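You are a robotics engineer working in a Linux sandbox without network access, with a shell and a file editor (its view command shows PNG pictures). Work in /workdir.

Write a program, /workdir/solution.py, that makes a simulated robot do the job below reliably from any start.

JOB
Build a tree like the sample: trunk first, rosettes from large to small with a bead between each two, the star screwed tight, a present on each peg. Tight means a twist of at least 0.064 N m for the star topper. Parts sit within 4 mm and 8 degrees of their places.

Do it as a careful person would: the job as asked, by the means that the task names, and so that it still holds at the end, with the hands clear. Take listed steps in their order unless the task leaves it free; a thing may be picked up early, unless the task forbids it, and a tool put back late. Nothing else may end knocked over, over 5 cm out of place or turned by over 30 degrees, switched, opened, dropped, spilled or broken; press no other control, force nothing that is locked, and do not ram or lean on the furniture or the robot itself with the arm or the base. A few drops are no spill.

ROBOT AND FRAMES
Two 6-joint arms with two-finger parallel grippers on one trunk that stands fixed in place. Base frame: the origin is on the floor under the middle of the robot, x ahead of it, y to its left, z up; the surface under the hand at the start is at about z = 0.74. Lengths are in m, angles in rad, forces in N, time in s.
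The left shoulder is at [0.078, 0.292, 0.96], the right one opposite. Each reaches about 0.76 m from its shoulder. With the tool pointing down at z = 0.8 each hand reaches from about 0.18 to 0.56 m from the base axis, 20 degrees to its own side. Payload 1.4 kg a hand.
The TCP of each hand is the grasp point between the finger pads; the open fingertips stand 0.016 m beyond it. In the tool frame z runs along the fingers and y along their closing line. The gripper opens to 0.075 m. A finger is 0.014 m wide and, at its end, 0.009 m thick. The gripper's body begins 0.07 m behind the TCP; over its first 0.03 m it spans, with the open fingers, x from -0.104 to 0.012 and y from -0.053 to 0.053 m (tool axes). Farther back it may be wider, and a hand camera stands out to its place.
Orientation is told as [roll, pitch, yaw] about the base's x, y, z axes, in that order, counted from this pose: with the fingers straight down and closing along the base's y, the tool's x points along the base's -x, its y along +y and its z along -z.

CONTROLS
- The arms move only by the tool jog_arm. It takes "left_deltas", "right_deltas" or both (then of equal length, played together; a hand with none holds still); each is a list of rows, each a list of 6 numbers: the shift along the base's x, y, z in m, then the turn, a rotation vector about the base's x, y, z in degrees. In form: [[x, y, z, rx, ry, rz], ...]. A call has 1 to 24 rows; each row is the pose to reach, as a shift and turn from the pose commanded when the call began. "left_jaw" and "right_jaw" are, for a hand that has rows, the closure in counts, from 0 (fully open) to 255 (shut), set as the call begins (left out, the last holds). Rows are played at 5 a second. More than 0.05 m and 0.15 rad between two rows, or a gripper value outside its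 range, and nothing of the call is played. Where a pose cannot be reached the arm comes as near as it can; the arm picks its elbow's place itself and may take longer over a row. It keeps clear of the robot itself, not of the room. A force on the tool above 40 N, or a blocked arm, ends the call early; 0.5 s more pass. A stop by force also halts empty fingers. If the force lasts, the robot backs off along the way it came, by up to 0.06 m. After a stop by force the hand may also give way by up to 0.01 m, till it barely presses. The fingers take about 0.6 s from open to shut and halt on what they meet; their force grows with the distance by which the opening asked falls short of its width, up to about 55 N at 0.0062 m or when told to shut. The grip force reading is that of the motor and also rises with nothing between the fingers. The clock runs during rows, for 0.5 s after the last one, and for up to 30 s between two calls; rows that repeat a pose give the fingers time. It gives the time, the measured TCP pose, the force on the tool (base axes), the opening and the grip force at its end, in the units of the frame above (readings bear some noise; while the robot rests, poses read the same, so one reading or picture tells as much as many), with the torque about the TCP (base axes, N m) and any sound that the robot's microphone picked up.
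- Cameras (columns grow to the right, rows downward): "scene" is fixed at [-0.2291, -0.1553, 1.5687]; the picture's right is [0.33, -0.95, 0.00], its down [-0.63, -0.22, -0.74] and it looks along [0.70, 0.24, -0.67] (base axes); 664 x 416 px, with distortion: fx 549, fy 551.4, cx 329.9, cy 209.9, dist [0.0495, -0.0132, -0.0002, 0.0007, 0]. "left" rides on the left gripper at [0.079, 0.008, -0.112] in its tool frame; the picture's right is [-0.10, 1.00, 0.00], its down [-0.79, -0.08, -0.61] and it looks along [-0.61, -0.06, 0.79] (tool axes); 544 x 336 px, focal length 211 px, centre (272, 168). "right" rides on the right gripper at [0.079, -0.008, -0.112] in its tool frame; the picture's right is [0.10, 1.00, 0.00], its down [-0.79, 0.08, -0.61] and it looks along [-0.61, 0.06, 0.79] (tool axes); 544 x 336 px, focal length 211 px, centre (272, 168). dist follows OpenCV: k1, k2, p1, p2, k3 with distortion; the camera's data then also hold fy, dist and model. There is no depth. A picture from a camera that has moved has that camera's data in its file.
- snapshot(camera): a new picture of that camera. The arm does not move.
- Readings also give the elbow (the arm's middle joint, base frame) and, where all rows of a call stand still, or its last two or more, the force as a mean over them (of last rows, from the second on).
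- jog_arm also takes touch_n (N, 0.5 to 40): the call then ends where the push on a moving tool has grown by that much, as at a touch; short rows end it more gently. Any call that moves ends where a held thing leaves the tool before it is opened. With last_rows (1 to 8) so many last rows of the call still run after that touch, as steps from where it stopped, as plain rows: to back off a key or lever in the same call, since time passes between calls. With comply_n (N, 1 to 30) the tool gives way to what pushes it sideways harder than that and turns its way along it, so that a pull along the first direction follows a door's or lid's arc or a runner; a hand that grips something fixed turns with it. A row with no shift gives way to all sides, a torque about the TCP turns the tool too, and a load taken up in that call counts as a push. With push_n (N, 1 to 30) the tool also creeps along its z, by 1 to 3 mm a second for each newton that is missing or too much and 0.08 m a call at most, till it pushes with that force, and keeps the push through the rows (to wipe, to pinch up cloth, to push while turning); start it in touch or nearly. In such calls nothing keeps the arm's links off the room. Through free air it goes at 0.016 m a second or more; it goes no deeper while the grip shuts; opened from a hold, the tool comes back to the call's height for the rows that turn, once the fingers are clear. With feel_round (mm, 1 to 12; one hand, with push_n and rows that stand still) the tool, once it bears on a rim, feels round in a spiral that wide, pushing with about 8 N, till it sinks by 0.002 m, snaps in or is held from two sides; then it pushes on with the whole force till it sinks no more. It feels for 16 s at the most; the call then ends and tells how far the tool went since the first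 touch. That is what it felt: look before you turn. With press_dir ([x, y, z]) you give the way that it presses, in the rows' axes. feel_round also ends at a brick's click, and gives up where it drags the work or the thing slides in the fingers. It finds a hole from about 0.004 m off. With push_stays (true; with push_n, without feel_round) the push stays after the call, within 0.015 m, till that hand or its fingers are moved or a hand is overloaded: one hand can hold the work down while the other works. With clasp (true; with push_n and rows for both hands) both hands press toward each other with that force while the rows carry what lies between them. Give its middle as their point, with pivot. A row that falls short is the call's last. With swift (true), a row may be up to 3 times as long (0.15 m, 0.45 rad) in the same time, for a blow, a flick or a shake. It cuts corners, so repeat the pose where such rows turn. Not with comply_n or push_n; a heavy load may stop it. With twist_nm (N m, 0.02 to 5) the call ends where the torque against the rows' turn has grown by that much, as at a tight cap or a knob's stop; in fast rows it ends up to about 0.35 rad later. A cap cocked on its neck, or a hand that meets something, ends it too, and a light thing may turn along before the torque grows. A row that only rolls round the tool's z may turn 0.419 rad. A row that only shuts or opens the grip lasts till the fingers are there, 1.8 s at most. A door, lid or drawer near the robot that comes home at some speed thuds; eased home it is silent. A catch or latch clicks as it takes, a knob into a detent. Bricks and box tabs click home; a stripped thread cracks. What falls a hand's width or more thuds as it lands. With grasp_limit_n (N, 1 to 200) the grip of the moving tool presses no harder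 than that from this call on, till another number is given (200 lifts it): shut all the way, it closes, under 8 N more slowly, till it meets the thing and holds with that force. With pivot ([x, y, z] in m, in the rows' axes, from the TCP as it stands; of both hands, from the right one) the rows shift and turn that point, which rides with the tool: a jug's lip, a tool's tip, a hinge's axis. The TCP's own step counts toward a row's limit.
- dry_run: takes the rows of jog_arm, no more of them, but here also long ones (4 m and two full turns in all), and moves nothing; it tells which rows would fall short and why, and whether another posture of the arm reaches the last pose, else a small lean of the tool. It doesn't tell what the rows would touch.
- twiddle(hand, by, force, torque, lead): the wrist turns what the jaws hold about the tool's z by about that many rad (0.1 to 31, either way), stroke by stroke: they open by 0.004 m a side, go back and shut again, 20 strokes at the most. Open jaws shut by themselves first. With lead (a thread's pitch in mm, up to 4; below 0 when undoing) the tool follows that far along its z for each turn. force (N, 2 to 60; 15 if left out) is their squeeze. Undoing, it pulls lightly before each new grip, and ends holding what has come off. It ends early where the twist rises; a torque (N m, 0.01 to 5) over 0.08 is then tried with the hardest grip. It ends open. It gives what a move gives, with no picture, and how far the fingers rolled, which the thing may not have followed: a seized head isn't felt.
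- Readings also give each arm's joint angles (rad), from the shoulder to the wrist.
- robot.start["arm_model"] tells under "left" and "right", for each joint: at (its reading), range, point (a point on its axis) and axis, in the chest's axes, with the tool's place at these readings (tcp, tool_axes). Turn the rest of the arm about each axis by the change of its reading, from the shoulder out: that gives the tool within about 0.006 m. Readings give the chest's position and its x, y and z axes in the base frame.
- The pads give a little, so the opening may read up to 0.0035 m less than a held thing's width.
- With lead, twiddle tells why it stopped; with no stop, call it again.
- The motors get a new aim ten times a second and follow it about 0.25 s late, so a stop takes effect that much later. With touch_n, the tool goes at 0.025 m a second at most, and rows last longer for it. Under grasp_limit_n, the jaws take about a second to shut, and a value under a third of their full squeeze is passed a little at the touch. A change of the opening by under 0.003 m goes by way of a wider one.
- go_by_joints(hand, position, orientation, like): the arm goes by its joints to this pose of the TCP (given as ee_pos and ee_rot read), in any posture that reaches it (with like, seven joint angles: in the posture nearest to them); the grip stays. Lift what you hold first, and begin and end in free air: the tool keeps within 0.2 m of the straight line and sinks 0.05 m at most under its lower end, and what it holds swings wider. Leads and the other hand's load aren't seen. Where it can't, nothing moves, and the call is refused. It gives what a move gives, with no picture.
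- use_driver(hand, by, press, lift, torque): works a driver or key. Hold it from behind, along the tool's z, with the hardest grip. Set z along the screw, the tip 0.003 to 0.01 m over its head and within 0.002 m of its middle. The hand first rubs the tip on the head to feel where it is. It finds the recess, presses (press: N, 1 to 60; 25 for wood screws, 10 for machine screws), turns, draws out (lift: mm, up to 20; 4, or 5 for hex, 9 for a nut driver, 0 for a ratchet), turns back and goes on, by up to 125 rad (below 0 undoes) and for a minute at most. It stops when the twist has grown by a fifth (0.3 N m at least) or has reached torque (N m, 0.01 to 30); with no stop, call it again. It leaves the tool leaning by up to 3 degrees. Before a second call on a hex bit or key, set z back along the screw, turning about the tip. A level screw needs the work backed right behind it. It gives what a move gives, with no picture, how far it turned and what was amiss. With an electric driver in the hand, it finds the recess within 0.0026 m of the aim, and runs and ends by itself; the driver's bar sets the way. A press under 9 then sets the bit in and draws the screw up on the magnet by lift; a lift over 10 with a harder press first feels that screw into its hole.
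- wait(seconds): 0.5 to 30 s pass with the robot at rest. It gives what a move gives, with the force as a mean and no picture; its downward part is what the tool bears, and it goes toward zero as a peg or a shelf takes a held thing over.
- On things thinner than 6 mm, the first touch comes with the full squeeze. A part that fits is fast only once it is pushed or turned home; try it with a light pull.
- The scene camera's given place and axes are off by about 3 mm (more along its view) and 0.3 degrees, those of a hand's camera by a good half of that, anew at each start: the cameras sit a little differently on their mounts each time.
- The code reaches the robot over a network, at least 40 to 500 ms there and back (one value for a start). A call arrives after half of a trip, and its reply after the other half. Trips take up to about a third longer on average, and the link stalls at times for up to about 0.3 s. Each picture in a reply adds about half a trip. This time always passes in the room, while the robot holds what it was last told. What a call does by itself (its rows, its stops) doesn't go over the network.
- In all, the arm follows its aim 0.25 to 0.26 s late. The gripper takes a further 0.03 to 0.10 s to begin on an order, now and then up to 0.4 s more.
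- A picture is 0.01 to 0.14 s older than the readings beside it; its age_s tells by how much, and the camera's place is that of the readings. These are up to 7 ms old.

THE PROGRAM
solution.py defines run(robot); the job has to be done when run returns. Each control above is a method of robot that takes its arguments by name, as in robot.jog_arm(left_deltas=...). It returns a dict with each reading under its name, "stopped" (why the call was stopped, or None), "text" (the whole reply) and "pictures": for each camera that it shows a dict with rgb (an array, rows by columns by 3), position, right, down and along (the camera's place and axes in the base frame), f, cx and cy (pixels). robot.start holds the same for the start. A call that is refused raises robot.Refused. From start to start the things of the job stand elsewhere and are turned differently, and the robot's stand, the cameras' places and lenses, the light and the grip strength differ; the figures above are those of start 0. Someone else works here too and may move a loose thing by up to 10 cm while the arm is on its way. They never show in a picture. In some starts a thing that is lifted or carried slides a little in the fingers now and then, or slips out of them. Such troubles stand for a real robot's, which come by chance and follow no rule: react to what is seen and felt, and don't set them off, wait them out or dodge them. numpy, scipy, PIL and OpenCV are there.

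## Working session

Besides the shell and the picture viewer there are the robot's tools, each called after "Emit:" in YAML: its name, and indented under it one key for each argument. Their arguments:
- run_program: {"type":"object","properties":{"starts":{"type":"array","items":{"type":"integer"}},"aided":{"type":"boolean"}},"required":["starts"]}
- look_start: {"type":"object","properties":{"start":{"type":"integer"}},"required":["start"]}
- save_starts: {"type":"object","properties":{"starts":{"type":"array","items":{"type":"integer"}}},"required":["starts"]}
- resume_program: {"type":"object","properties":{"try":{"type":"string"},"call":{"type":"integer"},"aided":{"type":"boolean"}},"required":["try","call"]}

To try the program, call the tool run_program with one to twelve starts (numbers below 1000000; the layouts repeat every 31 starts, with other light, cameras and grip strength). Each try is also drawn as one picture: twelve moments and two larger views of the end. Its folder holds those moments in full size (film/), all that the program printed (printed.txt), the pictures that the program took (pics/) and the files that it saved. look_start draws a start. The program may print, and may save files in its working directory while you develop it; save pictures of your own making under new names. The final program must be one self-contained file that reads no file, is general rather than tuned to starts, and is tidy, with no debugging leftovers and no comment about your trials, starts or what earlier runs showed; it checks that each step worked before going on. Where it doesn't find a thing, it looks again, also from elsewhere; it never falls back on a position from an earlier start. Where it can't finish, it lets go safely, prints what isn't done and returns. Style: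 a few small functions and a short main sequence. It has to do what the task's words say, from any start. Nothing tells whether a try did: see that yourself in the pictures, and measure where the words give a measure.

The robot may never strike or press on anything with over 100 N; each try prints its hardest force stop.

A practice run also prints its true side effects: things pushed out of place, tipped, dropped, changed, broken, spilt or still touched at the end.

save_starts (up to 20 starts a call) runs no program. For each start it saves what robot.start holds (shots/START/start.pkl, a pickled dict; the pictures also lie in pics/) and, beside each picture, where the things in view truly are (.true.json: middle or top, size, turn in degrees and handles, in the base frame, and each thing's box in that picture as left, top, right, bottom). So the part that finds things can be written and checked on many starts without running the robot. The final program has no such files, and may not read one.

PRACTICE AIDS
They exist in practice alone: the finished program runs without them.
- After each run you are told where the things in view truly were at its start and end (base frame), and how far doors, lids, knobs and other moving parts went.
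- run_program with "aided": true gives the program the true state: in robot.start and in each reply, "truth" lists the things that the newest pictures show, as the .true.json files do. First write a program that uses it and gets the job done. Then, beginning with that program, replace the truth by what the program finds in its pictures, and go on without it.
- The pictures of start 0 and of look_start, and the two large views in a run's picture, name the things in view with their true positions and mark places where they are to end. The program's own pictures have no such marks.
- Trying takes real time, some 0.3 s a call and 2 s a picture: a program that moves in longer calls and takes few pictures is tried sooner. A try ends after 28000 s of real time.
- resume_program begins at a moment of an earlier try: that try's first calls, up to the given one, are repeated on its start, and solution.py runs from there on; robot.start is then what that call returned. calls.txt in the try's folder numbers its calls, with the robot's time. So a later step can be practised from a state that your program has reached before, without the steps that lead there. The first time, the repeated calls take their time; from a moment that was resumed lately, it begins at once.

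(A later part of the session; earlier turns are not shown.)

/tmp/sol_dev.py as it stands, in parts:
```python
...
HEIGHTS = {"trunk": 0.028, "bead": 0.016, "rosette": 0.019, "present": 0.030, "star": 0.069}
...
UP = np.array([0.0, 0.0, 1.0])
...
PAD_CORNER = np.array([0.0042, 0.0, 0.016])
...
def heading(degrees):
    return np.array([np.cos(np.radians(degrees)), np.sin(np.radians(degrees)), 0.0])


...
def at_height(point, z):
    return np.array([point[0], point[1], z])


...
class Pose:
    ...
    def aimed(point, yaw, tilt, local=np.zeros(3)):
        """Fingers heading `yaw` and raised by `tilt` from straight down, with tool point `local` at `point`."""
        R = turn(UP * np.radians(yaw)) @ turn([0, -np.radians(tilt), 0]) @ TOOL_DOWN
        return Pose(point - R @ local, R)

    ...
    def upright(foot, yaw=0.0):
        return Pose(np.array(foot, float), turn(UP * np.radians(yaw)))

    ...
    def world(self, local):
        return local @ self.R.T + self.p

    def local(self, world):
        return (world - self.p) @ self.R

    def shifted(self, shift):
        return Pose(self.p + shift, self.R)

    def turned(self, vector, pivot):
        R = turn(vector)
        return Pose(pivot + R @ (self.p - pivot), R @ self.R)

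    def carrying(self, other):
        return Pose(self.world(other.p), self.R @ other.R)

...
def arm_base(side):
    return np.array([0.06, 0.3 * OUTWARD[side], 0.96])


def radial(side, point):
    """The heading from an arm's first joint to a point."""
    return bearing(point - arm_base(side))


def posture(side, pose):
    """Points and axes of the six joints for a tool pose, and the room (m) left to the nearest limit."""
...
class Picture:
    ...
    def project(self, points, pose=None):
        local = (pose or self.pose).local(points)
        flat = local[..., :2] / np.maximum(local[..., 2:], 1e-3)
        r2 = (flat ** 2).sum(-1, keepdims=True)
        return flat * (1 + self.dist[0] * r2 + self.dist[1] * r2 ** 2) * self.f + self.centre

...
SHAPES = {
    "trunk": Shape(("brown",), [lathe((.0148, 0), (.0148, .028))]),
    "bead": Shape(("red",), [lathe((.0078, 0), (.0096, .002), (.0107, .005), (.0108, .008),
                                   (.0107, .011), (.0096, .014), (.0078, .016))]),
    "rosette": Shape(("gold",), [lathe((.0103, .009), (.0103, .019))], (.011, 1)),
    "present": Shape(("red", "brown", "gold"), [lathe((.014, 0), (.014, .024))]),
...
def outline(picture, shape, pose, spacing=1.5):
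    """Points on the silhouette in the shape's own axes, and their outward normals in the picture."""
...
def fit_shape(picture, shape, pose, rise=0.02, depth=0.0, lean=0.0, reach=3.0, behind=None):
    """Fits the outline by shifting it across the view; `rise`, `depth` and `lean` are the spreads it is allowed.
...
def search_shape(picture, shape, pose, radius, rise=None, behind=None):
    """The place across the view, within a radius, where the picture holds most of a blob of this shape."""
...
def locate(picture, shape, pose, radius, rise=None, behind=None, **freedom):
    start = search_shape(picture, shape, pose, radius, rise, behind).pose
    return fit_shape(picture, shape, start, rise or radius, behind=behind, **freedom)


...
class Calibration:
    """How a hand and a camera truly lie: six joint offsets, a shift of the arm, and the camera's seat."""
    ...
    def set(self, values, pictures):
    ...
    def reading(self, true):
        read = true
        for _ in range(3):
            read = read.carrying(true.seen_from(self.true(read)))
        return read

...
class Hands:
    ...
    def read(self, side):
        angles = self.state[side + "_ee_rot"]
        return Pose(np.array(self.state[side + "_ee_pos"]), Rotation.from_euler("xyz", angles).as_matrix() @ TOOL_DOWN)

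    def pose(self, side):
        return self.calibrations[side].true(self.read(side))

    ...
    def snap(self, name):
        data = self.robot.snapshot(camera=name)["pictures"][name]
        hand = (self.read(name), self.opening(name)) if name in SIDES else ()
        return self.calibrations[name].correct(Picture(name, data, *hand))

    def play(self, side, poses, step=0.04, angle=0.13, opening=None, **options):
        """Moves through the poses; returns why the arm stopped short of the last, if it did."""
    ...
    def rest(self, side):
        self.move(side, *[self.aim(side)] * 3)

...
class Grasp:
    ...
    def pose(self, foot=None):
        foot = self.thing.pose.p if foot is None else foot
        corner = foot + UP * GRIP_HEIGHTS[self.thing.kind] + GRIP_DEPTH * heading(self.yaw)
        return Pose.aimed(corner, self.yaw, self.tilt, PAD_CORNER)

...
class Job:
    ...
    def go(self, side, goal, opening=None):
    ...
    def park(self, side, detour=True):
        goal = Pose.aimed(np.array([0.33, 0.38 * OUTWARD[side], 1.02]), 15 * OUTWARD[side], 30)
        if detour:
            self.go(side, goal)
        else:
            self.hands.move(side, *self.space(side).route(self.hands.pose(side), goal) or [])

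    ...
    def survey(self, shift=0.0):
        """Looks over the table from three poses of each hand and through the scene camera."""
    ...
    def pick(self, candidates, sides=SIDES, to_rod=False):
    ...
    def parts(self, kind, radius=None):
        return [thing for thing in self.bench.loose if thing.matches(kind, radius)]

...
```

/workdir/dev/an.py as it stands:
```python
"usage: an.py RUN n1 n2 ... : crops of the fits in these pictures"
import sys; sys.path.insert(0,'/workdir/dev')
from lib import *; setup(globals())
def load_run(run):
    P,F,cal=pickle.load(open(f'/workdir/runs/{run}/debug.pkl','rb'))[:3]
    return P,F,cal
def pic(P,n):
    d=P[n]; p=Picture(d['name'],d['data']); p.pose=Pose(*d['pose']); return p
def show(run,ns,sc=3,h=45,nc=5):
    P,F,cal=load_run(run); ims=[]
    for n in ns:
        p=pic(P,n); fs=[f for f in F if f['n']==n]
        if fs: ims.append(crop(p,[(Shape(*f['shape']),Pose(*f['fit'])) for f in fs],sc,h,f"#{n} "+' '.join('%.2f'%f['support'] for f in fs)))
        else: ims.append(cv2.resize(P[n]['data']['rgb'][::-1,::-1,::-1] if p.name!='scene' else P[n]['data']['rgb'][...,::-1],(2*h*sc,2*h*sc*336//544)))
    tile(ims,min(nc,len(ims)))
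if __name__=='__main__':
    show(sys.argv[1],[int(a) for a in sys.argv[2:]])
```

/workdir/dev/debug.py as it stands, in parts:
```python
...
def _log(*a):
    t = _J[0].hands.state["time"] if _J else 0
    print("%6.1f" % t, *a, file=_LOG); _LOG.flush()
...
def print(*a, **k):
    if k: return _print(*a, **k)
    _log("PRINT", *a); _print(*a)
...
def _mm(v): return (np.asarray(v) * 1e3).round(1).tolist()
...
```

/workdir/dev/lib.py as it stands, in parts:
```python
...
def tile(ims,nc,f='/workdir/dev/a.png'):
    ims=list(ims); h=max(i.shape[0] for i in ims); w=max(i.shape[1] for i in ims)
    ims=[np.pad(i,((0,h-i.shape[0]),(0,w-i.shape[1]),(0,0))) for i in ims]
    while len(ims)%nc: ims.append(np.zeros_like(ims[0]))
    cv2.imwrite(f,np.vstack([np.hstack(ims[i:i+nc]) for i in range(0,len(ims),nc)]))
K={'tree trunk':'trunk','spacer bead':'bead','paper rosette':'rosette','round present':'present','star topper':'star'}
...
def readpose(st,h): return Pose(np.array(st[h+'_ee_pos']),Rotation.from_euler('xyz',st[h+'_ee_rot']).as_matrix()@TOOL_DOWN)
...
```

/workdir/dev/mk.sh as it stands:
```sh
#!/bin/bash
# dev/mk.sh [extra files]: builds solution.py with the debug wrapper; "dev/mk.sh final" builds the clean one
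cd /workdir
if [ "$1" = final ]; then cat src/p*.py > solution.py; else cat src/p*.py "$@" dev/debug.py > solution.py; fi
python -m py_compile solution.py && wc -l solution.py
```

```bash
cd /workdir && grep -v "locate" runs/014_start1/log.txt | cut -c1-200 | sed -n 13,26p; echo; grep -B14 -A22 "not where" runs/014_start0/log.txt | cut -c1-190 | grep -v "locate" | head -12;  grep -A14 "not where" runs/014_start0/log.txt | cut -c1-190 | head -0; grep -B8 "not where" runs/014_start0/log.txt | cut -c1-150; grep -B6 -m1 "PRINT Trouble: the left" runs/014_start0/log.txt | cut -c1-200;  grep -B8 "not where" runs/014_start4/log.txt | cut -c1-150
```

```text
  17.6 SURVEY [538.3, -91.6, 995.5] yaw 80.5 [('be', 11, 391, -17), ('be', 11, 466, 57), ('ro', 33, 507, 142), ('ro', 68, 708, 139), ('ro', 51, 516, 297), ('ro', 61, 649, -321), ('tr', 15, 396, -265),
  17.6 CALL 20 jog_arm stopped: None heard: None ['right hand out of reach, approached as far as the arm can']
  51.4       play 20 r 3 at [608.9, -142.4, 808.6] yt 25 23 lag [0.0, 0.0, 0.0] w 50.0 F [1.1, 0.6, 0.0] Tz -0.01 right hand out of reach, approached as far as the arm can
  51.4 PRINT Trouble: the right arm stopped: right hand out of reach, approached as far as the arm can.
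  53.2       play 21 l 1 at [267.5, 180.2, 1024.6] yt -5 8 lag [-0.6, 0.1, 1.0] w 75.1 F [-0.3, 0.0, -1.9] Tz 0.0 
  54.4       play 22 l 3 at [267.2, 180.2, 1025.1] yt -5 8 lag [-0.9, 0.1, 1.5] w 75.1 F [-1.2, 0.4, -0.7] Tz -0.02 
  59.2       play 24 r 3 at [278.0, -179.1, 1034.6] yt 6 11 lag [9.0, 1.0, 10.7] w 74.7 F [0.5, 0.3, 0.3] Tz 0.0 
  60.4       play 25 r 3 at [277.6, -179.3, 1034.9] yt 6 11 lag [8.6, 0.8, 11.0] w 74.7 F [0.0, -0.4, -0.1] Tz 0.02 
  62.3       play 27 l 1 at [345.5, 197.6, 1043.9] yt -15 33 lag [0.5, -1.0, -0.4] w 75.1 F [2.8, -0.7, 1.0] Tz 0.04 
  63.4       play 28 l 3 at [345.3, 197.4, 1043.8] yt -15 33 lag [0.3, -1.2, -0.5] w 75.1 F [-1.1, 0.1, 0.9] Tz -0.01 
  65.2       play 30 r 1 at [349.6, -199.1, 1052.7] yt 15 34 lag [4.2, -0.4, 8.2] w 74.7 F [-2.3, 0.5, -0.8] Tz -0.02 
  66.4       play 31 r 3 at [349.5, -198.9, 1052.7] yt 15 34 lag [4.1, -0.2, 8.2] w 74.7 F [0.2, 0.3, 0.1] Tz -0.03 
  68.4       play 33 l 1 at [322.0, 382.6, 1035.0] yt 3 22 lag [-0.2, -7.1, 1.5] w 74.8 F [-0.9, -3.7, 2.5] Tz -0.19 
  69.7       play 34 l 3 at [322.0, 382.6, 1035.0] yt 3 22 lag [-0.2, -7.1, 1.5] w 74.8 F [-1.1, -4.1, 0.0] Tz -0.17 

 532.4       play 376 l 1 at [460.6, 81.4, 966.8] yt -28 48 lag [1.6, -1.3, 3.0] w 34.7 F [1.8, -0.3, -0.5] Tz 0.0 
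 533.6       play 377 l 3 at [460.2, 81.5, 966.5] yt -28 48 lag [1.2, -1.2, 2.7] w 34.7 F [0.7, 0.7, 0.9] Tz 0.03 
 533.6 seat bead None sup 0.85 [-0.3, -0.5, 0.0]
 537.5       play 379 r 1 at [335.2, -379.4, 1003.3] yt -15 30 lag [1.0, 1.7, -0.7] w 74.9 F [-1.6, 1.1, -2.5] Tz 0.03 
 538.7       play 380 r 3 at [335.2, -379.1, 1003.4] yt -14 30 lag [1.0, 2.0, -0.6] w 74.9 F [-0.5, 0.4, -0.7] Tz 0.03 
 542.1       play 381 l 3 at [457.5, -136.3, 803.8] yt -48 28 lag [-3.5, 7.2, -1.4] w 42.6 F [-0.7, 1.3, 1.5] Tz -0.02 
 543.2       play 382 l 3 at [457.5, -136.4, 797.2] yt -48 28 lag [-3.4, 7.0, -7.9] w 42.6 F [1.0, -0.6, -1.7] Tz 0.01 
 544.9       play 384 l 1 at [475.3, -159.3, 787.2] yt -48 49 lag [1.1, -1.1, 13.5] w 42.6 F [-1.4, 0.7, 1.1] Tz 0.0 
 546.1       play 385 l 3 at [475.9, -159.5, 786.7] yt -48 49 lag [1.7, -1.3, 13.0] w 42.6 F [-2.7, 2.3, 0.2] Tz 0.02 
 546.1 PRINT Trouble: the rosette is not where it was.
 549.7       play 387 l 1 at [265.3, 179.8, 1019.4] yt -5 8 lag [-2.6, -0.4, -4.2] w 74.5 F [-1.5, -0.3, -2.6] Tz 0.03 
 550.9       play 388 l 3 at [265.6, 179.9, 1020.9] yt -5 8 lag [-2.4, -0.3, -2.7] w 74.5 F [0.5, 0.9, -0.1] Tz -0.01 
 542.1       play 381 l 3 at [457.5, -136.3, 803.8] yt -48 28 lag [-3.5, 7.2, -1.4] w 42.6 F [-0.7, 1.3, 1.5] Tz -0.02 
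 543.2       play 382 l 3 at [457.5, -136.4, 797.2] yt -48 28 lag [-3.4, 7.0, -7.9] w 42.6 F [1.0, -0.6, -1.7] Tz 0.01 
 544.9       play 384 l 1 at [475.3, -159.3, 787.2] yt -48 49 lag [1.1, -1.1, 13.5] w 42.6 F [-1.4, 0.7, 1.1] Tz 0.0 
 546.1       play 385 l 3 at [475.9, -159.5, 786.7] yt -48 49 lag [1.7, -1.3, 13.0] w 42.6 F [-2.7, 2.3, 0.2] Tz 0.02 
 546.1    locate #68 left gold sup 0.36 [15.2, 1.8, 11.2]
 546.1    locate #69 left gold sup 0.69 [1.9, -9.1, 20.7]
 546.1    locate #68 left gold sup 0.28 [3.6, 5.0, -2.0]
 546.1    locate #69 left gold sup 0.55 [-4.8, -3.2, -1.7]
 546.1 PRINT Trouble: the rosette is not where it was.
 563.1       play 400 l 3 at [319.4, 389.3, 1032.1] yt 5 22 lag [-2.7, -0.9, -1.7] w 74.5 F [-0.4, -0.4, 0.0] Tz 0.01 
 565.1       play 402 r 1 at [322.8, -391.8, 1034.0] yt -5 22 lag [0.7, -1.6, 0.4] w 74.9 F [-1.0, 1.2, -1.7] Tz -0.01 
 566.3       play 403 r 3 at [322.3, -391.5, 1034.0] yt -5 22 lag [0.3, -1.3, 0.4] w 74.9 F [-0.9, -0.1, -1.2] Tz -0.01 
 566.3 SURVEY [485.4, 70.0, 995.5] yaw 91.7 [('st', 25, 627, -284), ('ro', 27, 483, -167), ('pr', 14, 607, 145), ('pr', 14, 633, 41)]
 566.3 CALL 406 jog_arm stopped: None heard: None ['left hand out of reach, approached as far as the arm can']
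 576.8       play 406 l 3 at [452.7, -130.0, 788.7] yt -48 26 lag [0.0, 0.0, 0.0] w 42.8 F [1.7, -1.7, -0.7] Tz 0.02 left hand out of reach, approached as far as the arm can
 576.8 PRINT Trouble: the left arm stopped: left hand out of reach, approached as far as the arm can.
 614.2       play 396 r 1 at [401.2, -510.9, 844.0] yt -78 25 lag [2.1, -0.9, 2.3] w 75.1 F [-2.2, 1.6, -0.4] Tz 0.01 
 615.5       play 397 r 3 at [401.4, -510.7, 844.1] yt -78 25 lag [2.3, -0.7, 2.4] w 75.1 F [-0.4, 0.9, 0.6] Tz -0.01 
 617.1       play 399 r 1 at [394.9, -488.8, 820.9] yt -78 47 lag [0.6, -0.3, -2.0] w 75.1 F [1.1, -0.2, -0.7] Tz 0.01 
 618.3       play 400 r 3 at [394.8, -488.7, 820.7] yt -78 47 lag [0.5, -0.2, -2.2] w 75.1 F [0.4, 0.3, -0.2] Tz 0.05 
 618.3    locate #69 right brass sup 0.44 [0.5, -0.5, 0.4]
 618.3    locate #70 right brass sup 0.44 [1.1, -0.0, 0.5]
 618.3    locate #69 right brass sup 0.48 [-0.3, -0.1, 0.0]
 618.3    locate #70 right brass sup 0.44 [0.3, 0.1, -0.0]
 618.3 PRINT Trouble: the star is not where it was.
```

```bash
cd /workdir && cat > dev/tr.py <<'EOF'
"usage: tr.py RUN n1 n2 ... : full pictures with the truth drawn in"
import sys; sys.path.insert(0,'/workdir/dev')
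from an import *
def tpose(t):
    k=K[t['name']]; return k,Pose.upright(np.array(t['centre'])-UP*HEIGHTS[k]/2,t['yaw'])
def full(P,n,sc=1.4,draw=True):
    p=pic(P,n); im=cv2.resize(P[n]['data']['rgb'][...,::-1],None,fx=sc,fy=sc,interpolation=cv2.INTER_CUBIC)
    for t in (P[n]['truth'] or []) if draw else []:
        if t['name'] in K:
            k,q=tpose(t)
            for u in p.project(q.world(outline(p,SHAPES[k],q,3)[0])): cv2.circle(im,tuple(np.round((u+.5)*sc-.5).astype(int).tolist()),1,(255,255,0),-1)
    if p.name!='scene': im=im[::-1,::-1].copy()
    cv2.putText(im,'#%d %s'%(n,p.name),(3,15),0,.5,(255,0,255)); return im
if __name__=='__main__':
    P,F,cal=load_run(sys.argv[1]); ns=[int(a) for a in sys.argv[2:]]
    tile([full(P,n,1.4 if len(ns)<3 else 1.) for n in ns],2 if len(ns)<5 else 3)
EOF
python dev/tr.py 014_start0 68 69; python - <<'EOF'
import sys; sys.path.insert(0,'/workdir/dev')
from an import *
P,F,cal=load_run('014_start0')
for n in (67,68,69): 
    st=P[n]['state']; h=P[n]['name']; print(n,h,st[h+'_joint angles'],st[h+'_elbow'],posture(h,readpose(st,h))[0][2],posture(h,readpose(st,h))[2], readpose(st,h).local(np.array(P[n]['data']['position'])), P[n]['data'].get('age_s'))
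for k,v in cal.items(): c=Calibration(k); c.set(v,[]); print(k,np.degrees(v[:6]).round(1),c.shift)
EOF
```

```text
67 left [0.494, 0.175, 0.0, 1.827, 0.351, 1.609, 0.017] [0.1189, 0.2706, 1.2182] [0.1183 0.2686 1.2199] 0.15371595521142756 [ 0.0796  0.0076 -0.1115] 0.051
68 left [0.819, 1.377, 0.0, 0.288, 1.04, 1.606, 0.007] [0.2518, 0.0975, 1.0097] [0.2514 0.0954 1.0046] -0.0002652427852887218 [ 0.0796  0.0077 -0.1112] 0.045
69 left [0.82, 1.021, 0.0, 1.225, 0.089, 1.597, 0.007] [0.224, 0.1225, 1.0977] [0.2274 0.1207 1.0977] 0.06106947710775146 [ 0.0807  0.0073 -0.1113] 0.049
left [ 0.1  0.7 -0.1 -3.4 -2.3  1.1] [-0.0175  0.0059  0.0046]
right [ 0.   0.4  0.3 -0.1  0.4  1.4] [-0.0018 -0.0033  0.0022]
scene [ 0.  0.  0.  0. -0.  0.] [0. 0. 0.]
```

View /workdir/dev/a.png

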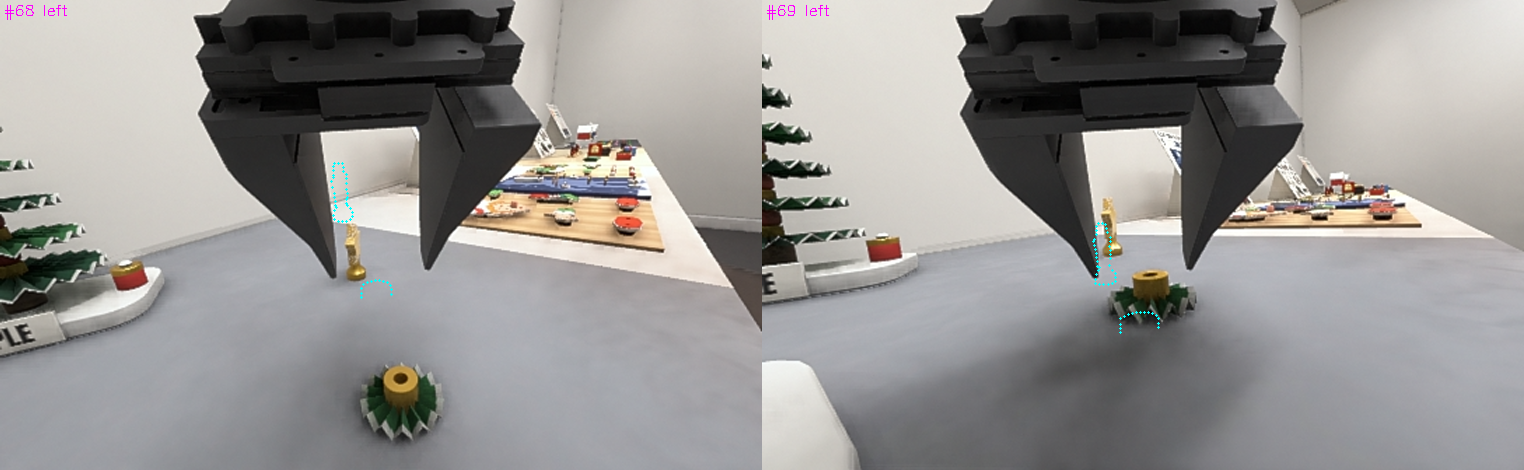

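```bash
cd /workdir && grep "EXP" runs/013_start0/log.txt | cut -c1-330; sed -n 378,388p runs/014_start0/calls.txt | cut -c1-420; ls runs/014_start0/pics | sed -n 136,142p; python - <<'EOF'
import sys; sys.path.insert(0,'/workdir/dev')
from an import *
P,F,cal=load_run('013_start0')
for n in range(7,31,1): 
    st=P[n]['state']; h=P[n]['name']; print(n,P[n]['call'],'%.1f'%st['time'],st[h+'_joint angles'][1:5],P[n]['data'].get('age_s'),end=' | ' if n%2 else '\n')
EOF
```

```text
  39.4 EXP ([497.8, 208.9, 888.8], [-17.1, 1.5, -11.7]) ([499.6, 208.4, 889.8], [-12.8, 0.2, -8.5]) ([498.0, 208.7, 888.0], [-0.0, -3.4, 1.5]) ([498.0, 208.7, 888.0], [0.0, -3.5, 1.6])
  45.2 EXP ([465.4, 221.5, 809.3], [6.3, -1.4, 16.6]) ([462.1, 222.7, 807.9], [4.1, -0.5, 10.1]) ([468.4, 221.0, 812.1], [-0.7, -1.1, -0.2]) ([468.6, 220.8, 812.3], [-0.7, -1.1, -0.2])
  50.9 EXP ([499.6, 208.1, 885.7], [-22.8, 3.2, -15.5]) ([498.8, 208.2, 882.7], [-22.2, 2.9, -15.5]) ([501.2, 207.8, 889.8], [0.2, -3.5, 1.7]) ([501.2, 207.8, 889.8], [0.3, -3.4, 1.7])
  56.5 EXP ([470.7, 220.1, 818.4], [11.2, -1.4, 25.9]) ([468.0, 220.5, 816.2], [8.6, -1.4, 20.2]) ([475.1, 218.3, 821.6], [-1.2, -1.7, -0.3]) ([475.1, 218.3, 821.6], [-1.2, -1.7, -0.4])
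  62.0 EXP ([445.2, 231.3, 875.9], [-0.4, -1.0, 0.2]) ([445.2, 231.2, 875.9], [-0.4, -1.1, 0.1]) ([445.2, 231.2, 875.9], [-0.5, -1.1, 0.1]) ([445.2, 231.2, 876.0], [-0.4, -1.1, 0.2])
  67.4 EXP ([467.8, 219.7, 819.2], [-1.9, -3.2, -0.3]) ([468.4, 219.6, 819.3], [-2.0, -3.2, -0.3]) ([468.5, 219.7, 819.5], [-1.9, -3.1, -0.3]) ([468.5, 219.6, 819.5], [-1.9, -3.2, -0.3])
378 533.7 s snapshot
379 537.5 s jog_arm
380 538.7 s jog_arm
381 542.1 s jog_arm
382 543.2 s jog_arm
383 543.3 s snapshot
384 544.9 s jog_arm
385 546.1 s jog_arm
386 546.2 s snapshot
387 549.7 s jog_arm
388 550.9 s jog_arm
394_left.png
403_left.json
403_left.png
404_right.json
404_right.png
419_left.json
419_left.png
7 15 35.0 [1.19, 0.0, 0.625, 0.963] 0.05 | 8 16 35.0 [1.19, 0.0, 0.625, 0.963] 0.053
9 18 36.5 [1.19, 0.0, 0.623, 0.958] 0.055 | 10 20 37.8 [1.19, 0.0, 0.623, 0.958] 0.053
11 23 41.0 [0.836, 0.0, 1.604, -0.04] 0.05 | 12 24 41.0 [0.836, 0.0, 1.604, -0.04] 0.039
13 26 42.5 [0.833, 0.0, 1.604, -0.04] 0.041 | 14 28 43.9 [0.833, 0.0, 1.604, -0.04] 0.03
15 31 46.6 [1.197, 0.0, 0.606, 0.96] 0.051 | 16 32 46.6 [1.197, 0.0, 0.606, 0.96] 0.04
17 34 48.2 [1.19, 0.0, 0.609, 0.955] 0.025 | 18 36 49.5 [1.19, 0.0, 0.611, 0.955] 0.051
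19 39 52.2 [0.817, 0.0, 1.599, -0.042] 0.038 | 20 40 52.2 [0.817, 0.0, 1.599, -0.042] 0.031
21 42 53.8 [0.819, 0.0, 1.588, -0.042] 0.053 | 22 44 55.1 [0.819, 0.0, 1.588, -0.042] 0.052
23 47 57.8 [0.607, 0.0, 1.716, 0.049] 0.036 | 24 48 57.8 [0.607, 0.0, 1.716, 0.049] 0.026
25 50 59.3 [0.607, 0.0, 1.716, 0.049] 0.051 | 26 52 60.7 [0.607, 0.0, 1.716, 0.049] 0.04
27 55 63.1 [0.812, 0.0, 1.609, -0.035] 0.035 | 28 56 63.1 [0.812, 0.0, 1.609, -0.035] 0.028
29 58 64.7 [0.813, 0.0, 1.607, -0.035] 0.05 | 30 60 66.0 [0.813, 0.0, 1.607, -0.035] 0.049
```

```bash
cd /workdir && python - <<'EOF'
import sys; sys.path.insert(0,'/workdir/dev')
from tr import *
P,F,cal=load_run('014_start0')
for n in(68,69):
    p=pic(P,n); st=P[n]['state']; rd=readpose(st,'left'); pts,ax,_=posture('left',rd); obs=[]
    print([t['name'] for t in P[n]['truth']])
    for t in P[n]['truth']:
        if K.get(t['name']) in('star','rosette') and t['centre'][2]<.78:
            k,q=tpose(t); d=np.linalg.norm(q.p-p.pose.p); s=search_shape(p,SHAPES[k],q,.3*d); f=fit_shape(p,SHAPES[k],s.pose,depth=.03)
            print(k,f.support,np.linalg.norm(f.pose.p-p.pose.p),d); obs.append((q,f.pose))
    def res(x,js):
        c=p.pose
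        for j,a in zip(js[::-1],x[::-1]): c=c.turned(ax[j]*a,pts[j])
        return np.concatenate([(p.project(q.world(UP*h),c)-p.project(f.world(UP*h))) for q,f in obs for h in(.01,.03)])
    for js in([3],[2],[1],[2,3],[1,2,3],[0,3],[0,1,2,3]):
        r=least_squares(res,np.zeros(len(js)),args=(js,)); print(n,js,np.degrees(r.x).round(1),'rms %.1f'%np.sqrt(np.mean(r.fun**2)))
EOF
cat runs/014_start0/pics/383_left.json | head -30; grep "play 3[78]" runs/014_start0/log.txt | sed -n 12,24p | cut -c1-150
```

```text
['tree stand', 'tree trunk', 'paper rosette', 'spacer bead', 'paper rosette', 'spacer bead', 'paper rosette', 'spacer bead', 'paper rosette', 'spacer bead', 'paper rosette', 'spacer bead', 'paper rosette', 'round present', 'round present', 'star topper']
rosette 0.8787878787878788 0.21657991867544446 0.21309474844312937
star 0.90625 0.36650040773594267 0.3775344123572982
68 [3] [-11.4] rms 6.0
68 [2] [-7.5] rms 6.4
68 [1] [-5.6] rms 6.8
68 [2, 3] [  0.6 -12.5] rms 6.0
68 [1, 2, 3] [  0.3  -0.  -12.2] rms 6.0
68 [0, 3] [  0.6 -11.4] rms 2.2
68 [0, 1, 2, 3] [ 0.8 -2.9  0.  -5.2] rms 1.3
['tree stand', 'tree trunk', 'paper rosette', 'spacer bead', 'paper rosette', 'spacer bead', 'paper rosette', 'spacer bead', 'paper rosette', 'spacer bead', 'paper rosette', 'spacer bead', 'paper rosette', 'round present', 'round present', 'star topper']
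rosette 0.75 0.17616194556276812 0.1725284359002654
star 0.9402985074626866 0.36325920353628555 0.35143354985444103
69 [3] [5.4] rms 6.8
69 [2] [2.8] rms 6.4
69 [1] [2.] rms 6.2
69 [2, 3] [ 3.  -0.4] rms 6.4
69 [1, 2, 3] [ 11.2 -16.4   6.5] rms 5.9
69 [0, 3] [0.8 5.4] rms 2.2
69 [0, 1, 2, 3] [ 0.7  2.6 -1.5  1.5] rms 0.3
 542.1       play 381 l 3 at [457.5, -136.3, 803.8] yt -48 28 lag [-3.5, 7.2, -1.4] w 42.6 F [-0.7, 1.3, 1.5] Tz -0.02 
 543.2       play 382 l 3 at [457.5, -136.4, 797.2] yt -48 28 lag [-3.4, 7.0, -7.9] w 42.6 F [1.0, -0.6, -1.7] Tz 0.01 
 544.9       play 384 l 1 at [475.3, -159.3, 787.2] yt -48 49 lag [1.1, -1.1, 13.5] w 42.6 F [-1.4, 0.7, 1.1] Tz 0.0 
 546.1       play 385 l 3 at [475.9, -159.5, 786.7] yt -48 49 lag [1.7, -1.3, 13.0] w 42.6 F [-2.7, 2.3, 0.2] Tz 0.02 
 549.7       play 387 l 1 at [265.3, 179.8, 1019.4] yt -5 8 lag [-2.6, -0.4, -4.2] w 74.5 F [-1.5, -0.3, -2.6] Tz 0.03 
 550.9       play 388 l 3 at [265.6, 179.9, 1020.9] yt -5 8 lag [-2.4, -0.3, -2.7] w 74.5 F [0.5, 0.9, -0.1] Tz -0.01 cat: runs/014_start0/pics/383_left.json: No such file or directory
```

```bash
cd /workdir && cat > dev/e8.py <<'EOF'


def run(robot):
    job = Job(robot); job.survey(); H = job.hands
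    job.pick([max(job.parts("bead"), key=lambda t: t.pose.p[1])], ["left"]); hold = job.hold; job.park("right")
    present = max(job.parts("present"), key=lambda t: t.pose.p[1]); star = job.parts("rosette", .061)[0]
    def report(tag, snap=True):
        out = ""
        if snap:
            q = H.snap("left"); out = "pic %s cam %s" % (_mm(locate(q, SHAPES["present"], present.pose, .05).pose.p - present.pose.p), _mm(q.pose.p))
        tr = (robot.truth if snap else H.state.get("truth")) or []
        m = H.pose("left").carrying(hold.grip).world(UP * .008)
        b = min((t for t in tr if t["name"] == "spacer bead"), key=lambda t: np.linalg.norm(t["centre"] - m), default=None)
        _log("EXP", tag, "bead true-read", b and _mm(b["centre"] - m), b and b["tilt"], "read tilt %.0f" % abs(H.pose("left").tilt - hold.tilt), H.state["left_joint angles"][1:5], out)
    c = calib = H.calibrations["left"]; yaw = radial("left", present.pose.p)
    def at(tilt, room):
        return next(P for P in (Pose.aimed(at_height(arm_base("left") + r * heading(yaw), .83), yaw, tilt, PAD_CORNER) for r in np.arange(.7, .4, -.001)) if posture("left", c.reading(P))[2] > room)
    for room in (.001, .006, .015, .03):
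        high = at(26, room); hover = Pose.aimed(high.world(PAD_CORNER) + .02 * heading(yaw) - UP * .02, yaw, 48, PAD_CORNER)
        if room == .001: job.go("left", hover)
        for name, P in (("high", high), ("hover", hover)):
            H.play("left", [P]); report("%s %.3f move" % (name, room), False); report("  snap")
            H.state = robot.wait(seconds=.5); report("  wait")
            H.rest("left"); report("  rest"); H.rest("left"); report("  rest")
EOF
dev/mk.sh dev/e8.py
```

```text
1499 solution.py
```

Emit:
run_program:
  starts: [0]
  aided: true

```text
start 0: the program ran to its end; ended at 113 s after 97 calls; force stops 0; side effects: rt bead is still touched; picture: runs/015_start0/film.png
truly, at the start (base frame, m): tree stand middle [0.489, 0.07, 0.868], turned -88.0 degrees; tree trunk middle [0.362, -0.124, 0.754], turned -62.0 degrees; paper rosette middle [0.59, 0.304, 0.749], turned -72.0 degrees; spacer bead middle [0.469, 0.258, 0.748], turned -96.0 degrees; paper rosette middle [0.642, -0.086, 0.749], turned -96.0 degrees; spacer bead middle [0.356, 0.189, 0.748], turned 107.0 degrees; paper rosette middle [0.47, 0.486, 0.749], turned -123.0 degrees; spacer bead middle [0.342, 0.093, 0.748], turned -99.0 degrees; paper rosette middle [0.536, -0.283, 0.749], turned 65.0 degrees; spacer bead middle [0.446, -0.079, 0.748], turned -61.0 degrees; paper rosette middle [0.382, 0.267, 0.749], turned -103.0 degrees; spacer bead middle [0.331, 0.013, 0.748], turned -93.0 degrees; paper rosette middle [0.487, -0.167, 0.749], turned -94.0 degrees; round present middle [0.61, 0.146, 0.755], turned -51.0 degrees; round present middle [0.637, 0.041, 0.755], turned 43.0 degrees; star topper middle [0.634, -0.286, 0.774], turned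 124.0 degrees
truly, at the end (base frame, m): tree stand middle [0.489, 0.07, 0.868], turned -88.0 degrees; tree trunk middle [0.362, -0.124, 0.754], turned -62.0 degrees; paper rosette middle [0.59, 0.304, 0.749], turned -72.0 degrees; spacer bead middle [0.601, 0.151, 0.811], turned -106.0 degrees; paper rosette middle [0.642, -0.086, 0.749], turned -96.0 degrees; spacer bead middle [0.356, 0.189, 0.748], turned 107.0 degrees; spacer bead middle [0.342, 0.093, 0.748], turned -99.0 degrees; paper rosette middle [0.536, -0.283, 0.749], turned 65.0 degrees; spacer bead middle [0.446, -0.079, 0.748], turned -61.0 degrees; paper rosette middle [0.382, 0.267, 0.749], turned -103.0 degrees; spacer bead middle [0.331, 0.013, 0.748], turned -93.0 degrees; paper rosette middle [0.487, -0.167, 0.749], turned -94.0 degrees; round present middle [0.61, 0.146, 0.755], turned -51.0 degrees; round present middle [0.637, 0.041, 0.755], turned 43.0 degrees; star topper middle [0.634, -0.286, 0.774], turned 124.0 degrees; sample tree middle [0.857, -0.033, 0.897], turned -118.0 degrees
```

```bash
cd /workdir && grep "EXP\|CALL" runs/015_start0/log.txt | cut -c1-190 | sed 's/bead true-read//; s/EXP//'
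```

```text
  69.3  high 0.001 move  [18.1, -1.6, 21.1] 19 read tilt 22 [1.234, 0.0, 0.454, 1.065] 
  69.3    snap  [18.1, -1.6, 20.1] 19 read tilt 22 [1.234, 0.0, 0.454, 1.065] pic [-24.4, 5.1, -15.2] cam [494.0, 184.2, 907.3]
  70.6    wait  [12.4, 0.8, 20.1] 19 read tilt 22 [1.255, 0.0, 0.443, 1.065] pic [-20.7, 3.5, -13.5] cam [494.1, 183.8, 901.8]
  72.0    rest  [-2.5, 4.4, 0.9] 23 read tilt 23 [1.253, 0.0, 0.45, 1.065] pic [3.2, -3.6, 3.3] cam [493.0, 183.8, 900.4]
  73.3    rest  [-2.5, 4.4, 0.8] 23 read tilt 23 [1.253, 0.0, 0.452, 1.065] pic [3.2, -3.6, 3.3] cam [493.0, 183.8, 900.4]
  74.8  hover 0.001 move  [-41.7, 15.0, -29.9] 3 read tilt 2 [0.88, 0.0, 1.384, 0.079] 
  74.8    snap  [-41.7, 15.0, -29.9] 3 read tilt 2 [0.88, 0.0, 1.384, 0.079] pic [25.3, -6.2, 41.0] cam [496.2, 183.6, 843.4]
  76.1    wait  [-17.8, 8.6, -22.1] 2 read tilt 2 [0.866, 0.0, 1.4, 0.077] pic [15.5, -7.1, 23.8] cam [493.6, 184.2, 843.7]
  77.5    rest  [2.6, 3.3, 1.6] 2 read tilt 2 [0.866, 0.0, 1.391, 0.077] pic [-0.9, -2.4, -0.0] cam [496.0, 183.6, 845.7]
  78.9    rest  [2.5, 2.3, 1.6] 2 read tilt 2 [0.867, 0.0, 1.391, 0.077] pic [-0.9, -2.4, -0.0] cam [496.1, 183.6, 845.7]
  80.5  high 0.006 move  [15.4, -1.8, 19.1] 19 read tilt 22 [1.197, 0.0, 0.529, 1.031] 
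  80.5    snap  [15.4, -1.8, 19.1] 19 read tilt 22 [1.197, 0.0, 0.529, 1.031] pic [-22.5, 5.0, -14.7] cam [490.6, 186.1, 907.3]
  81.8    wait  [-2.2, 3.3, -0.6] 24 read tilt 23 [1.223, 0.0, 0.52, 1.03] pic [1.5, -1.7, 1.6] cam [490.6, 186.1, 897.4]
  83.2    rest  [-1.1, 2.9, 1.2] 24 read tilt 23 [1.223, 0.0, 0.525, 1.03] pic [2.2, -2.0, 2.2] cam [490.4, 186.1, 897.3]
  84.6    rest  [-1.1, 2.9, 1.1] 24 read tilt 23 [1.223, 0.0, 0.527, 1.03] pic [2.3, -2.0, 2.3] cam [490.4, 186.1, 897.4]
  86.1  hover 0.006 move  [-30.4, 14.2, -35.5] 4 read tilt 2 [0.848, 0.0, 1.44, 0.051] 
  86.1    snap  [-30.4, 14.2, -35.5] 4 read tilt 2 [0.848, 0.0, 1.44, 0.051] pic [23.7, -7.9, 42.3] cam [488.4, 185.5, 842.7]
  87.4    wait  [2.1, 3.4, 1.0] 2 read tilt 2 [0.846, 0.0, 1.44, 0.049] pic [-1.0, -3.0, 0.0] cam [489.1, 185.3, 843.7]
  88.8    rest  [2.0, 3.4, 0.9] 2 read tilt 2 [0.846, 0.0, 1.44, 0.049] pic [-1.0, -3.0, 0.0] cam [489.2, 185.3, 843.7]
  90.2    rest  [1.9, 3.5, 0.9] 2 read tilt 2 [0.846, 0.0, 1.44, 0.049] pic [-1.0, -3.0, 0.0] cam [489.3, 185.3, 843.7]
  91.9  high 0.015 move  [5.5, 3.1, 5.7] 20 read tilt 21 [1.077, 0.0, 0.74, 0.916] 
  91.9    snap  [5.5, 3.1, 5.7] 20 read tilt 21 [1.077, 0.0, 0.74, 0.916] pic [-3.4, -2.4, -1.8] cam [483.7, 186.3, 914.0]
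  93.2    wait  [2.0, 3.4, 1.7] 21 read tilt 21 [1.077, 0.0, 0.744, 0.916] pic [0.1, -2.3, 0.7] cam [482.6, 187.9, 912.5]
  94.6    rest  [2.0, 3.4, 1.8] 21 read tilt 21 [1.077, 0.0, 0.744, 0.916] pic [0.0, -2.3, 0.6] cam [482.5, 187.9, 912.4]
  95.9    rest  [1.1, 3.4, 1.9] 21 read tilt 21 [1.077, 0.0, 0.744, 0.916] pic [0.1, -2.3, 0.6] cam [482.5, 187.9, 912.4]
  97.3  hover 0.015 move  [-1.2, 3.0, -2.8] 1 read tilt 0 [0.843, 0.0, 1.492, 0.04] 
  97.3    snap  [-1.2, 3.0, -2.8] 1 read tilt 0 [0.843, 0.0, 1.492, 0.04] pic [-0.1, -1.5, 0.6] cam [474.7, 191.1, 831.0]
  98.7    wait  [1.8, 1.7, 1.2] 0 read tilt 0 [0.843, 0.0, 1.484, 0.042] pic [-0.6, -1.5, -0.1] cam [478.5, 190.0, 834.0]
 100.1    rest  [1.7, 1.7, 1.1] 0 read tilt 0 [0.843, 0.0, 1.484, 0.042] pic [-0.6, -1.5, -0.1] cam [478.6, 190.0, 834.1]
 101.5    rest  [1.6, 1.7, 1.0] 0 read tilt 0 [0.843, 0.0, 1.484, 0.042] pic [-0.6, -1.5, -0.1] cam [478.7, 190.0, 834.2]
 103.1  high 0.030 move  [2.0, 2.0, 1.9] 21 read tilt 21 [0.97, 0.0, 0.955, 0.813] 
 103.1    snap  [2.0, 2.0, 1.9] 21 read tilt 21 [0.97, 0.0, 0.955, 0.813] pic [-0.2, -1.0, 0.1] cam [467.2, 194.2, 910.7]
 104.4    wait  [2.0, 2.3, 1.6] 21 read tilt 21 [0.969, 0.0, 0.955, 0.813] pic [-0.1, -1.2, 0.2] cam [467.2, 194.1, 910.8]
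 105.8    rest  [2.0, 2.3, 1.6] 21 read tilt 21 [0.969, 0.0, 0.955, 0.813] pic [-0.1, -1.2, 0.2] cam [467.2, 194.1, 910.8]
 107.2    rest  [2.0, 2.2, 1.6] 21 read tilt 21 [0.97, 0.0, 0.955, 0.813] pic [-0.1, -1.2, 0.2] cam [467.2, 194.1, 910.8]
 108.6  hover 0.030 move  [2.2, 1.9, -0.3] 1 read tilt 1 [0.787, 0.0, 1.569, 0.0] 
 108.6    snap  [1.2, 1.9, -0.3] 1 read tilt 1 [0.787, 0.0, 1.569, 0.0] pic [-0.6, -1.6, -0.1] cam [466.9, 193.7, 837.8]
 109.9    wait  [2.4, 2.8, 0.3] 1 read tilt 1 [0.789, 0.0, 1.574, -0.005] pic [-0.8, -2.0, -0.1] cam [466.5, 193.7, 837.3]
 111.3    rest  [2.4, 2.8, 0.3] 1 read tilt 1 [0.789, 0.0, 1.574, -0.005] pic [-0.8, -2.0, -0.1] cam [466.5, 193.7, 837.3]
 112.7    rest  [2.4, 2.8, 0.3] 1 read tilt 1 [0.789, 0.0, 1.574, -0.005] pic [-0.8, -2.0, -0.1] cam [466.5, 193.7, 837.4]
```

```bash
cd /workdir && python - <<'EOF'
p='dev/e8.py'; s=open(p).read()
a=s.index("    for room in (.001")
s=s[:a]+'''    first = True
    for room in (.002, .008):
        high = at(26, room); hover = Pose.aimed(high.world(PAD_CORNER) + .02 * heading(yaw) - UP * .02, yaw, 48, PAD_CORNER)
        if first: job.go("left", hover); first = False
        for angle in (.065, .04, .02):
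            for name, P in (("high", high), ("hover", hover)):
                H.play("left", [P], angle=angle); report("%s %.3f %.3f move" % (name, room, angle), False)
                H.rest("left"); report("  rest", False); H.rest("left"); H.rest("left")
    far = at(50, .004); near = far.shifted(-.15 * heading(yaw))
    for step in (.04, .02, .01):
        for name, P in (("near", near), ("far", far)):
            H.play("left", [P], step=step); report("%s %.3f move" % (name, step), False); H.rest("left"); report("  rest", False); H.rest("left"); H.rest("left")
    for name, P in (("back", far.shifted(-.015 * heading(yaw) + UP * .03)), ("far", far)) * 2:
        H.play("left", [P], step=.012); report("%s move" % name, False); H.rest("left"); H.rest("left")
'''
open(p,'w').write(s)
EOF
dev/mk.sh dev/e8.py
```

```text
1506 solution.py
```

Emit:
run_program:
  starts: [0]
  aided: true

```text
start 0: the program ran to its end; ended at 154 s after 87 calls; force stops 0; side effects: rt bead is still touched; picture: runs/016_start0/film.png
truly, at the start (base frame, m): tree stand middle [0.489, 0.07, 0.868], turned -88.0 degrees; tree trunk middle [0.362, -0.124, 0.754], turned -62.0 degrees; paper rosette middle [0.59, 0.304, 0.749], turned -72.0 degrees; spacer bead middle [0.469, 0.258, 0.748], turned -96.0 degrees; paper rosette middle [0.642, -0.086, 0.749], turned -96.0 degrees; spacer bead middle [0.356, 0.189, 0.748], turned 107.0 degrees; paper rosette middle [0.47, 0.486, 0.749], turned -123.0 degrees; spacer bead middle [0.342, 0.093, 0.748], turned -99.0 degrees; paper rosette middle [0.536, -0.283, 0.749], turned 65.0 degrees; spacer bead middle [0.446, -0.079, 0.748], turned -61.0 degrees; paper rosette middle [0.382, 0.267, 0.749], turned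 -103.0 degrees; spacer bead middle [0.331, 0.013, 0.748], turned -93.0 degrees; paper rosette middle [0.487, -0.167, 0.749], turned -94.0 degrees; round present middle [0.61, 0.146, 0.755], turned -51.0 degrees; round present middle [0.637, 0.041, 0.755], turned 43.0 degrees; star topper middle [0.634, -0.286, 0.774], turned 124.0 degrees
truly, at the end (base frame, m): tree stand middle [0.489, 0.07, 0.868], turned -88.0 degrees; tree trunk middle [0.362, -0.124, 0.754], turned -62.0 degrees; paper rosette middle [0.59, 0.304, 0.749], turned -72.0 degrees; spacer bead middle [0.731, 0.113, 0.896], turned -107.0 degrees; paper rosette middle [0.642, -0.086, 0.749], turned -96.0 degrees; spacer bead middle [0.356, 0.189, 0.748], turned 107.0 degrees; paper rosette middle [0.47, 0.486, 0.749], turned -123.0 degrees; spacer bead middle [0.342, 0.093, 0.748], turned -99.0 degrees; paper rosette middle [0.536, -0.283, 0.749], turned 65.0 degrees; spacer bead middle [0.446, -0.079, 0.748], turned -61.0 degrees; paper rosette middle [0.382, 0.267, 0.749], turned -103.0 degrees; spacer bead middle [0.331, 0.013, 0.748], turned -93.0 degrees; paper rosette middle [0.487, -0.167, 0.749], turned -94.0 degrees; round present middle [0.61, 0.146, 0.755], turned -51.0 degrees; round present middle [0.637, 0.041, 0.755], turned 43.0 degrees; star topper middle [0.634, -0.286, 0.774], turned 124.0 degrees
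me, step), False); H.rest("left"); report("  rest", False); H.rest("left"); H.rest("left")
                                                                                  ~~~~~~^^^^^^^^
  File "solution.py", line 771, in rest
    self.move(side, *[self.aim(side)] * 3)
    ~~~~~~~~~^^^^^^^^^^^^^^^^^^^^^^^^^^^^^
  File "solution.py", line 1455, in g
    r = f(*a, **k)
  File "solution.py", line 768, in move
    raise Trouble(f"the {side} arm stopped: {stop}")
<run_path>.Trouble: the left arm stopped: stopped in row 3 (left hand): the arm was blocked; the commanded pose is now the measured one
```

```bash
cd /workdir && grep "EXP\|CALL" runs/016_start0/log.txt | cut -c1-190 | sed 's/bead true-read//; s/EXP//; s/read tilt//' | paste - - | sed 's/  */ /g'
```

```text
 69.9 high 0.002 0.065 move [21.5, -1.8, 28.9] 19 23 [1.267, 0.0, 0.398, 1.105] 	 71.1 rest [14.5, 0.1, 24.1] 19 23 [1.272, 0.0, 0.401, 1.087] 
 75.2 hover 0.002 0.065 move [-51.1, 18.2, -54.5] 7 2 [0.866, 0.0, 1.4, 0.066] 	 76.4 rest [-14.6, 7.9, -17.7] 3 0 [0.885, 0.0, 1.398, 0.08] 
 81.3 high 0.002 0.040 move [17.8, -2.2, 25.1] 19 22 [1.251, 0.0, 0.431, 1.075] 	 82.5 rest [5.6, 1.8, 12.2] 21 23 [1.258, 0.0, 0.436, 1.065] 
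 87.4 hover 0.002 0.040 move [-19.7, 7.7, -22.9] 5 1 [0.894, 0.0, 1.398, 0.091] 	 88.6 rest [1.9, 3.0, 1.1] 1 1 [0.894, 0.0, 1.398, 0.087] 
 95.5 high 0.002 0.020 move [17.0, -1.8, 24.4] 19 23 [1.267, 0.0, 0.403, 1.093] 	 96.7 rest [1.9, 3.2, 7.1] 22 23 [1.278, 0.0, 0.407, 1.084] 
 103.6 hover 0.002 0.020 move [1.8, 2.7, 0.5] 0 0 [0.897, 0.0, 1.374, 0.096] 	 104.8 rest [1.9, 2.7, 0.6] 0 0 [0.897, 0.0, 1.374, 0.096] 
 109.1 high 0.008 0.065 move [12.8, -0.5, 17.8] 20 23 [1.169, 0.0, 0.593, 0.998] 	 110.3 rest [0.1, 3.7, 1.3] 23 22 [1.168, 0.0, 0.599, 0.991] 
 114.5 hover 0.008 0.065 move [2.5, 4.1, 0.2] 1 1 [0.871, 0.0, 1.433, 0.073] 	 115.7 rest [2.5, 3.6, 1.2] 1 1 [0.873, 0.0, 1.433, 0.072] 
 120.6 high 0.008 0.040 move [11.6, -0.5, 15.6] 20 23 [1.178, 0.0, 0.571, 1.012] 	 121.8 rest [0.3, 3.1, 0.7] 23 22 [1.176, 0.0, 0.574, 1.004] 
 126.7 hover 0.008 0.040 move [1.3, 1.3, -0.1] 0 0 [0.871, 0.0, 1.424, 0.07] 	 127.9 rest [2.7, 2.2, 0.0] 0 0 [0.871, 0.0, 1.424, 0.07] 
 134.8 high 0.008 0.020 move [2.4, 1.7, 5.4] 21 21 [1.157, 0.0, 0.586, 0.99] 	 136.0 rest [0.2, 3.6, 1.1] 22 21 [1.152, 0.0, 0.613, 0.974] 
 142.9 hover 0.008 0.020 move [2.1, 3.0, 0.9] 1 0 [0.876, 0.0, 1.421, 0.07] 	 144.1 rest [2.1, 3.0, 1.0] 1 0 [0.876, 0.0, 1.421, 0.072] 
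 147.4 near 0.040 move [2.3, 1.8, 0.5] 2 2 [0.623, 0.0, 1.799, -0.099] 	 148.6 rest [1.5, 1.5, 1.0] 2 2 [0.623, 0.0, 1.805, -0.099] 
 152.3 far 0.040 move [20.9, -1.1, 27.5] 5 2 [1.398, 0.0, 0.323, 0.611] 	 152.3 CALL 87 jog_arm stopped: stopped in row 3 (left hand): the arm was blocked; the commanded pose is now the measured one heard: None []
```

```bash
cd /workdir; python - <<'EOF'
import sys; sys.path.insert(0,'/workdir/dev')
from tr import *
ims=[]
P,F,cal=load_run('014_start4'); ims+=[full(P,n,1.,False) for n in(69,70)]
import re
for run in('014_start0','014_start3','014_start7','014_start4'):
    P,F,cal=load_run(run); L=open(f'runs/{run}/log.txt').read().split('\n')
    for i,l in enumerate(L):
        if ' seat ' in l and float(l.split('sup ')[1][:4])<.45:
            n=int(re.search(r'#(\d+)',[x for x in L[:i] if 'locate' in x][-1]).group(1)); ims.append(full(P,n,1.,True))
tile(ims[:9],3)
EOF
```

```text
(no output)
```

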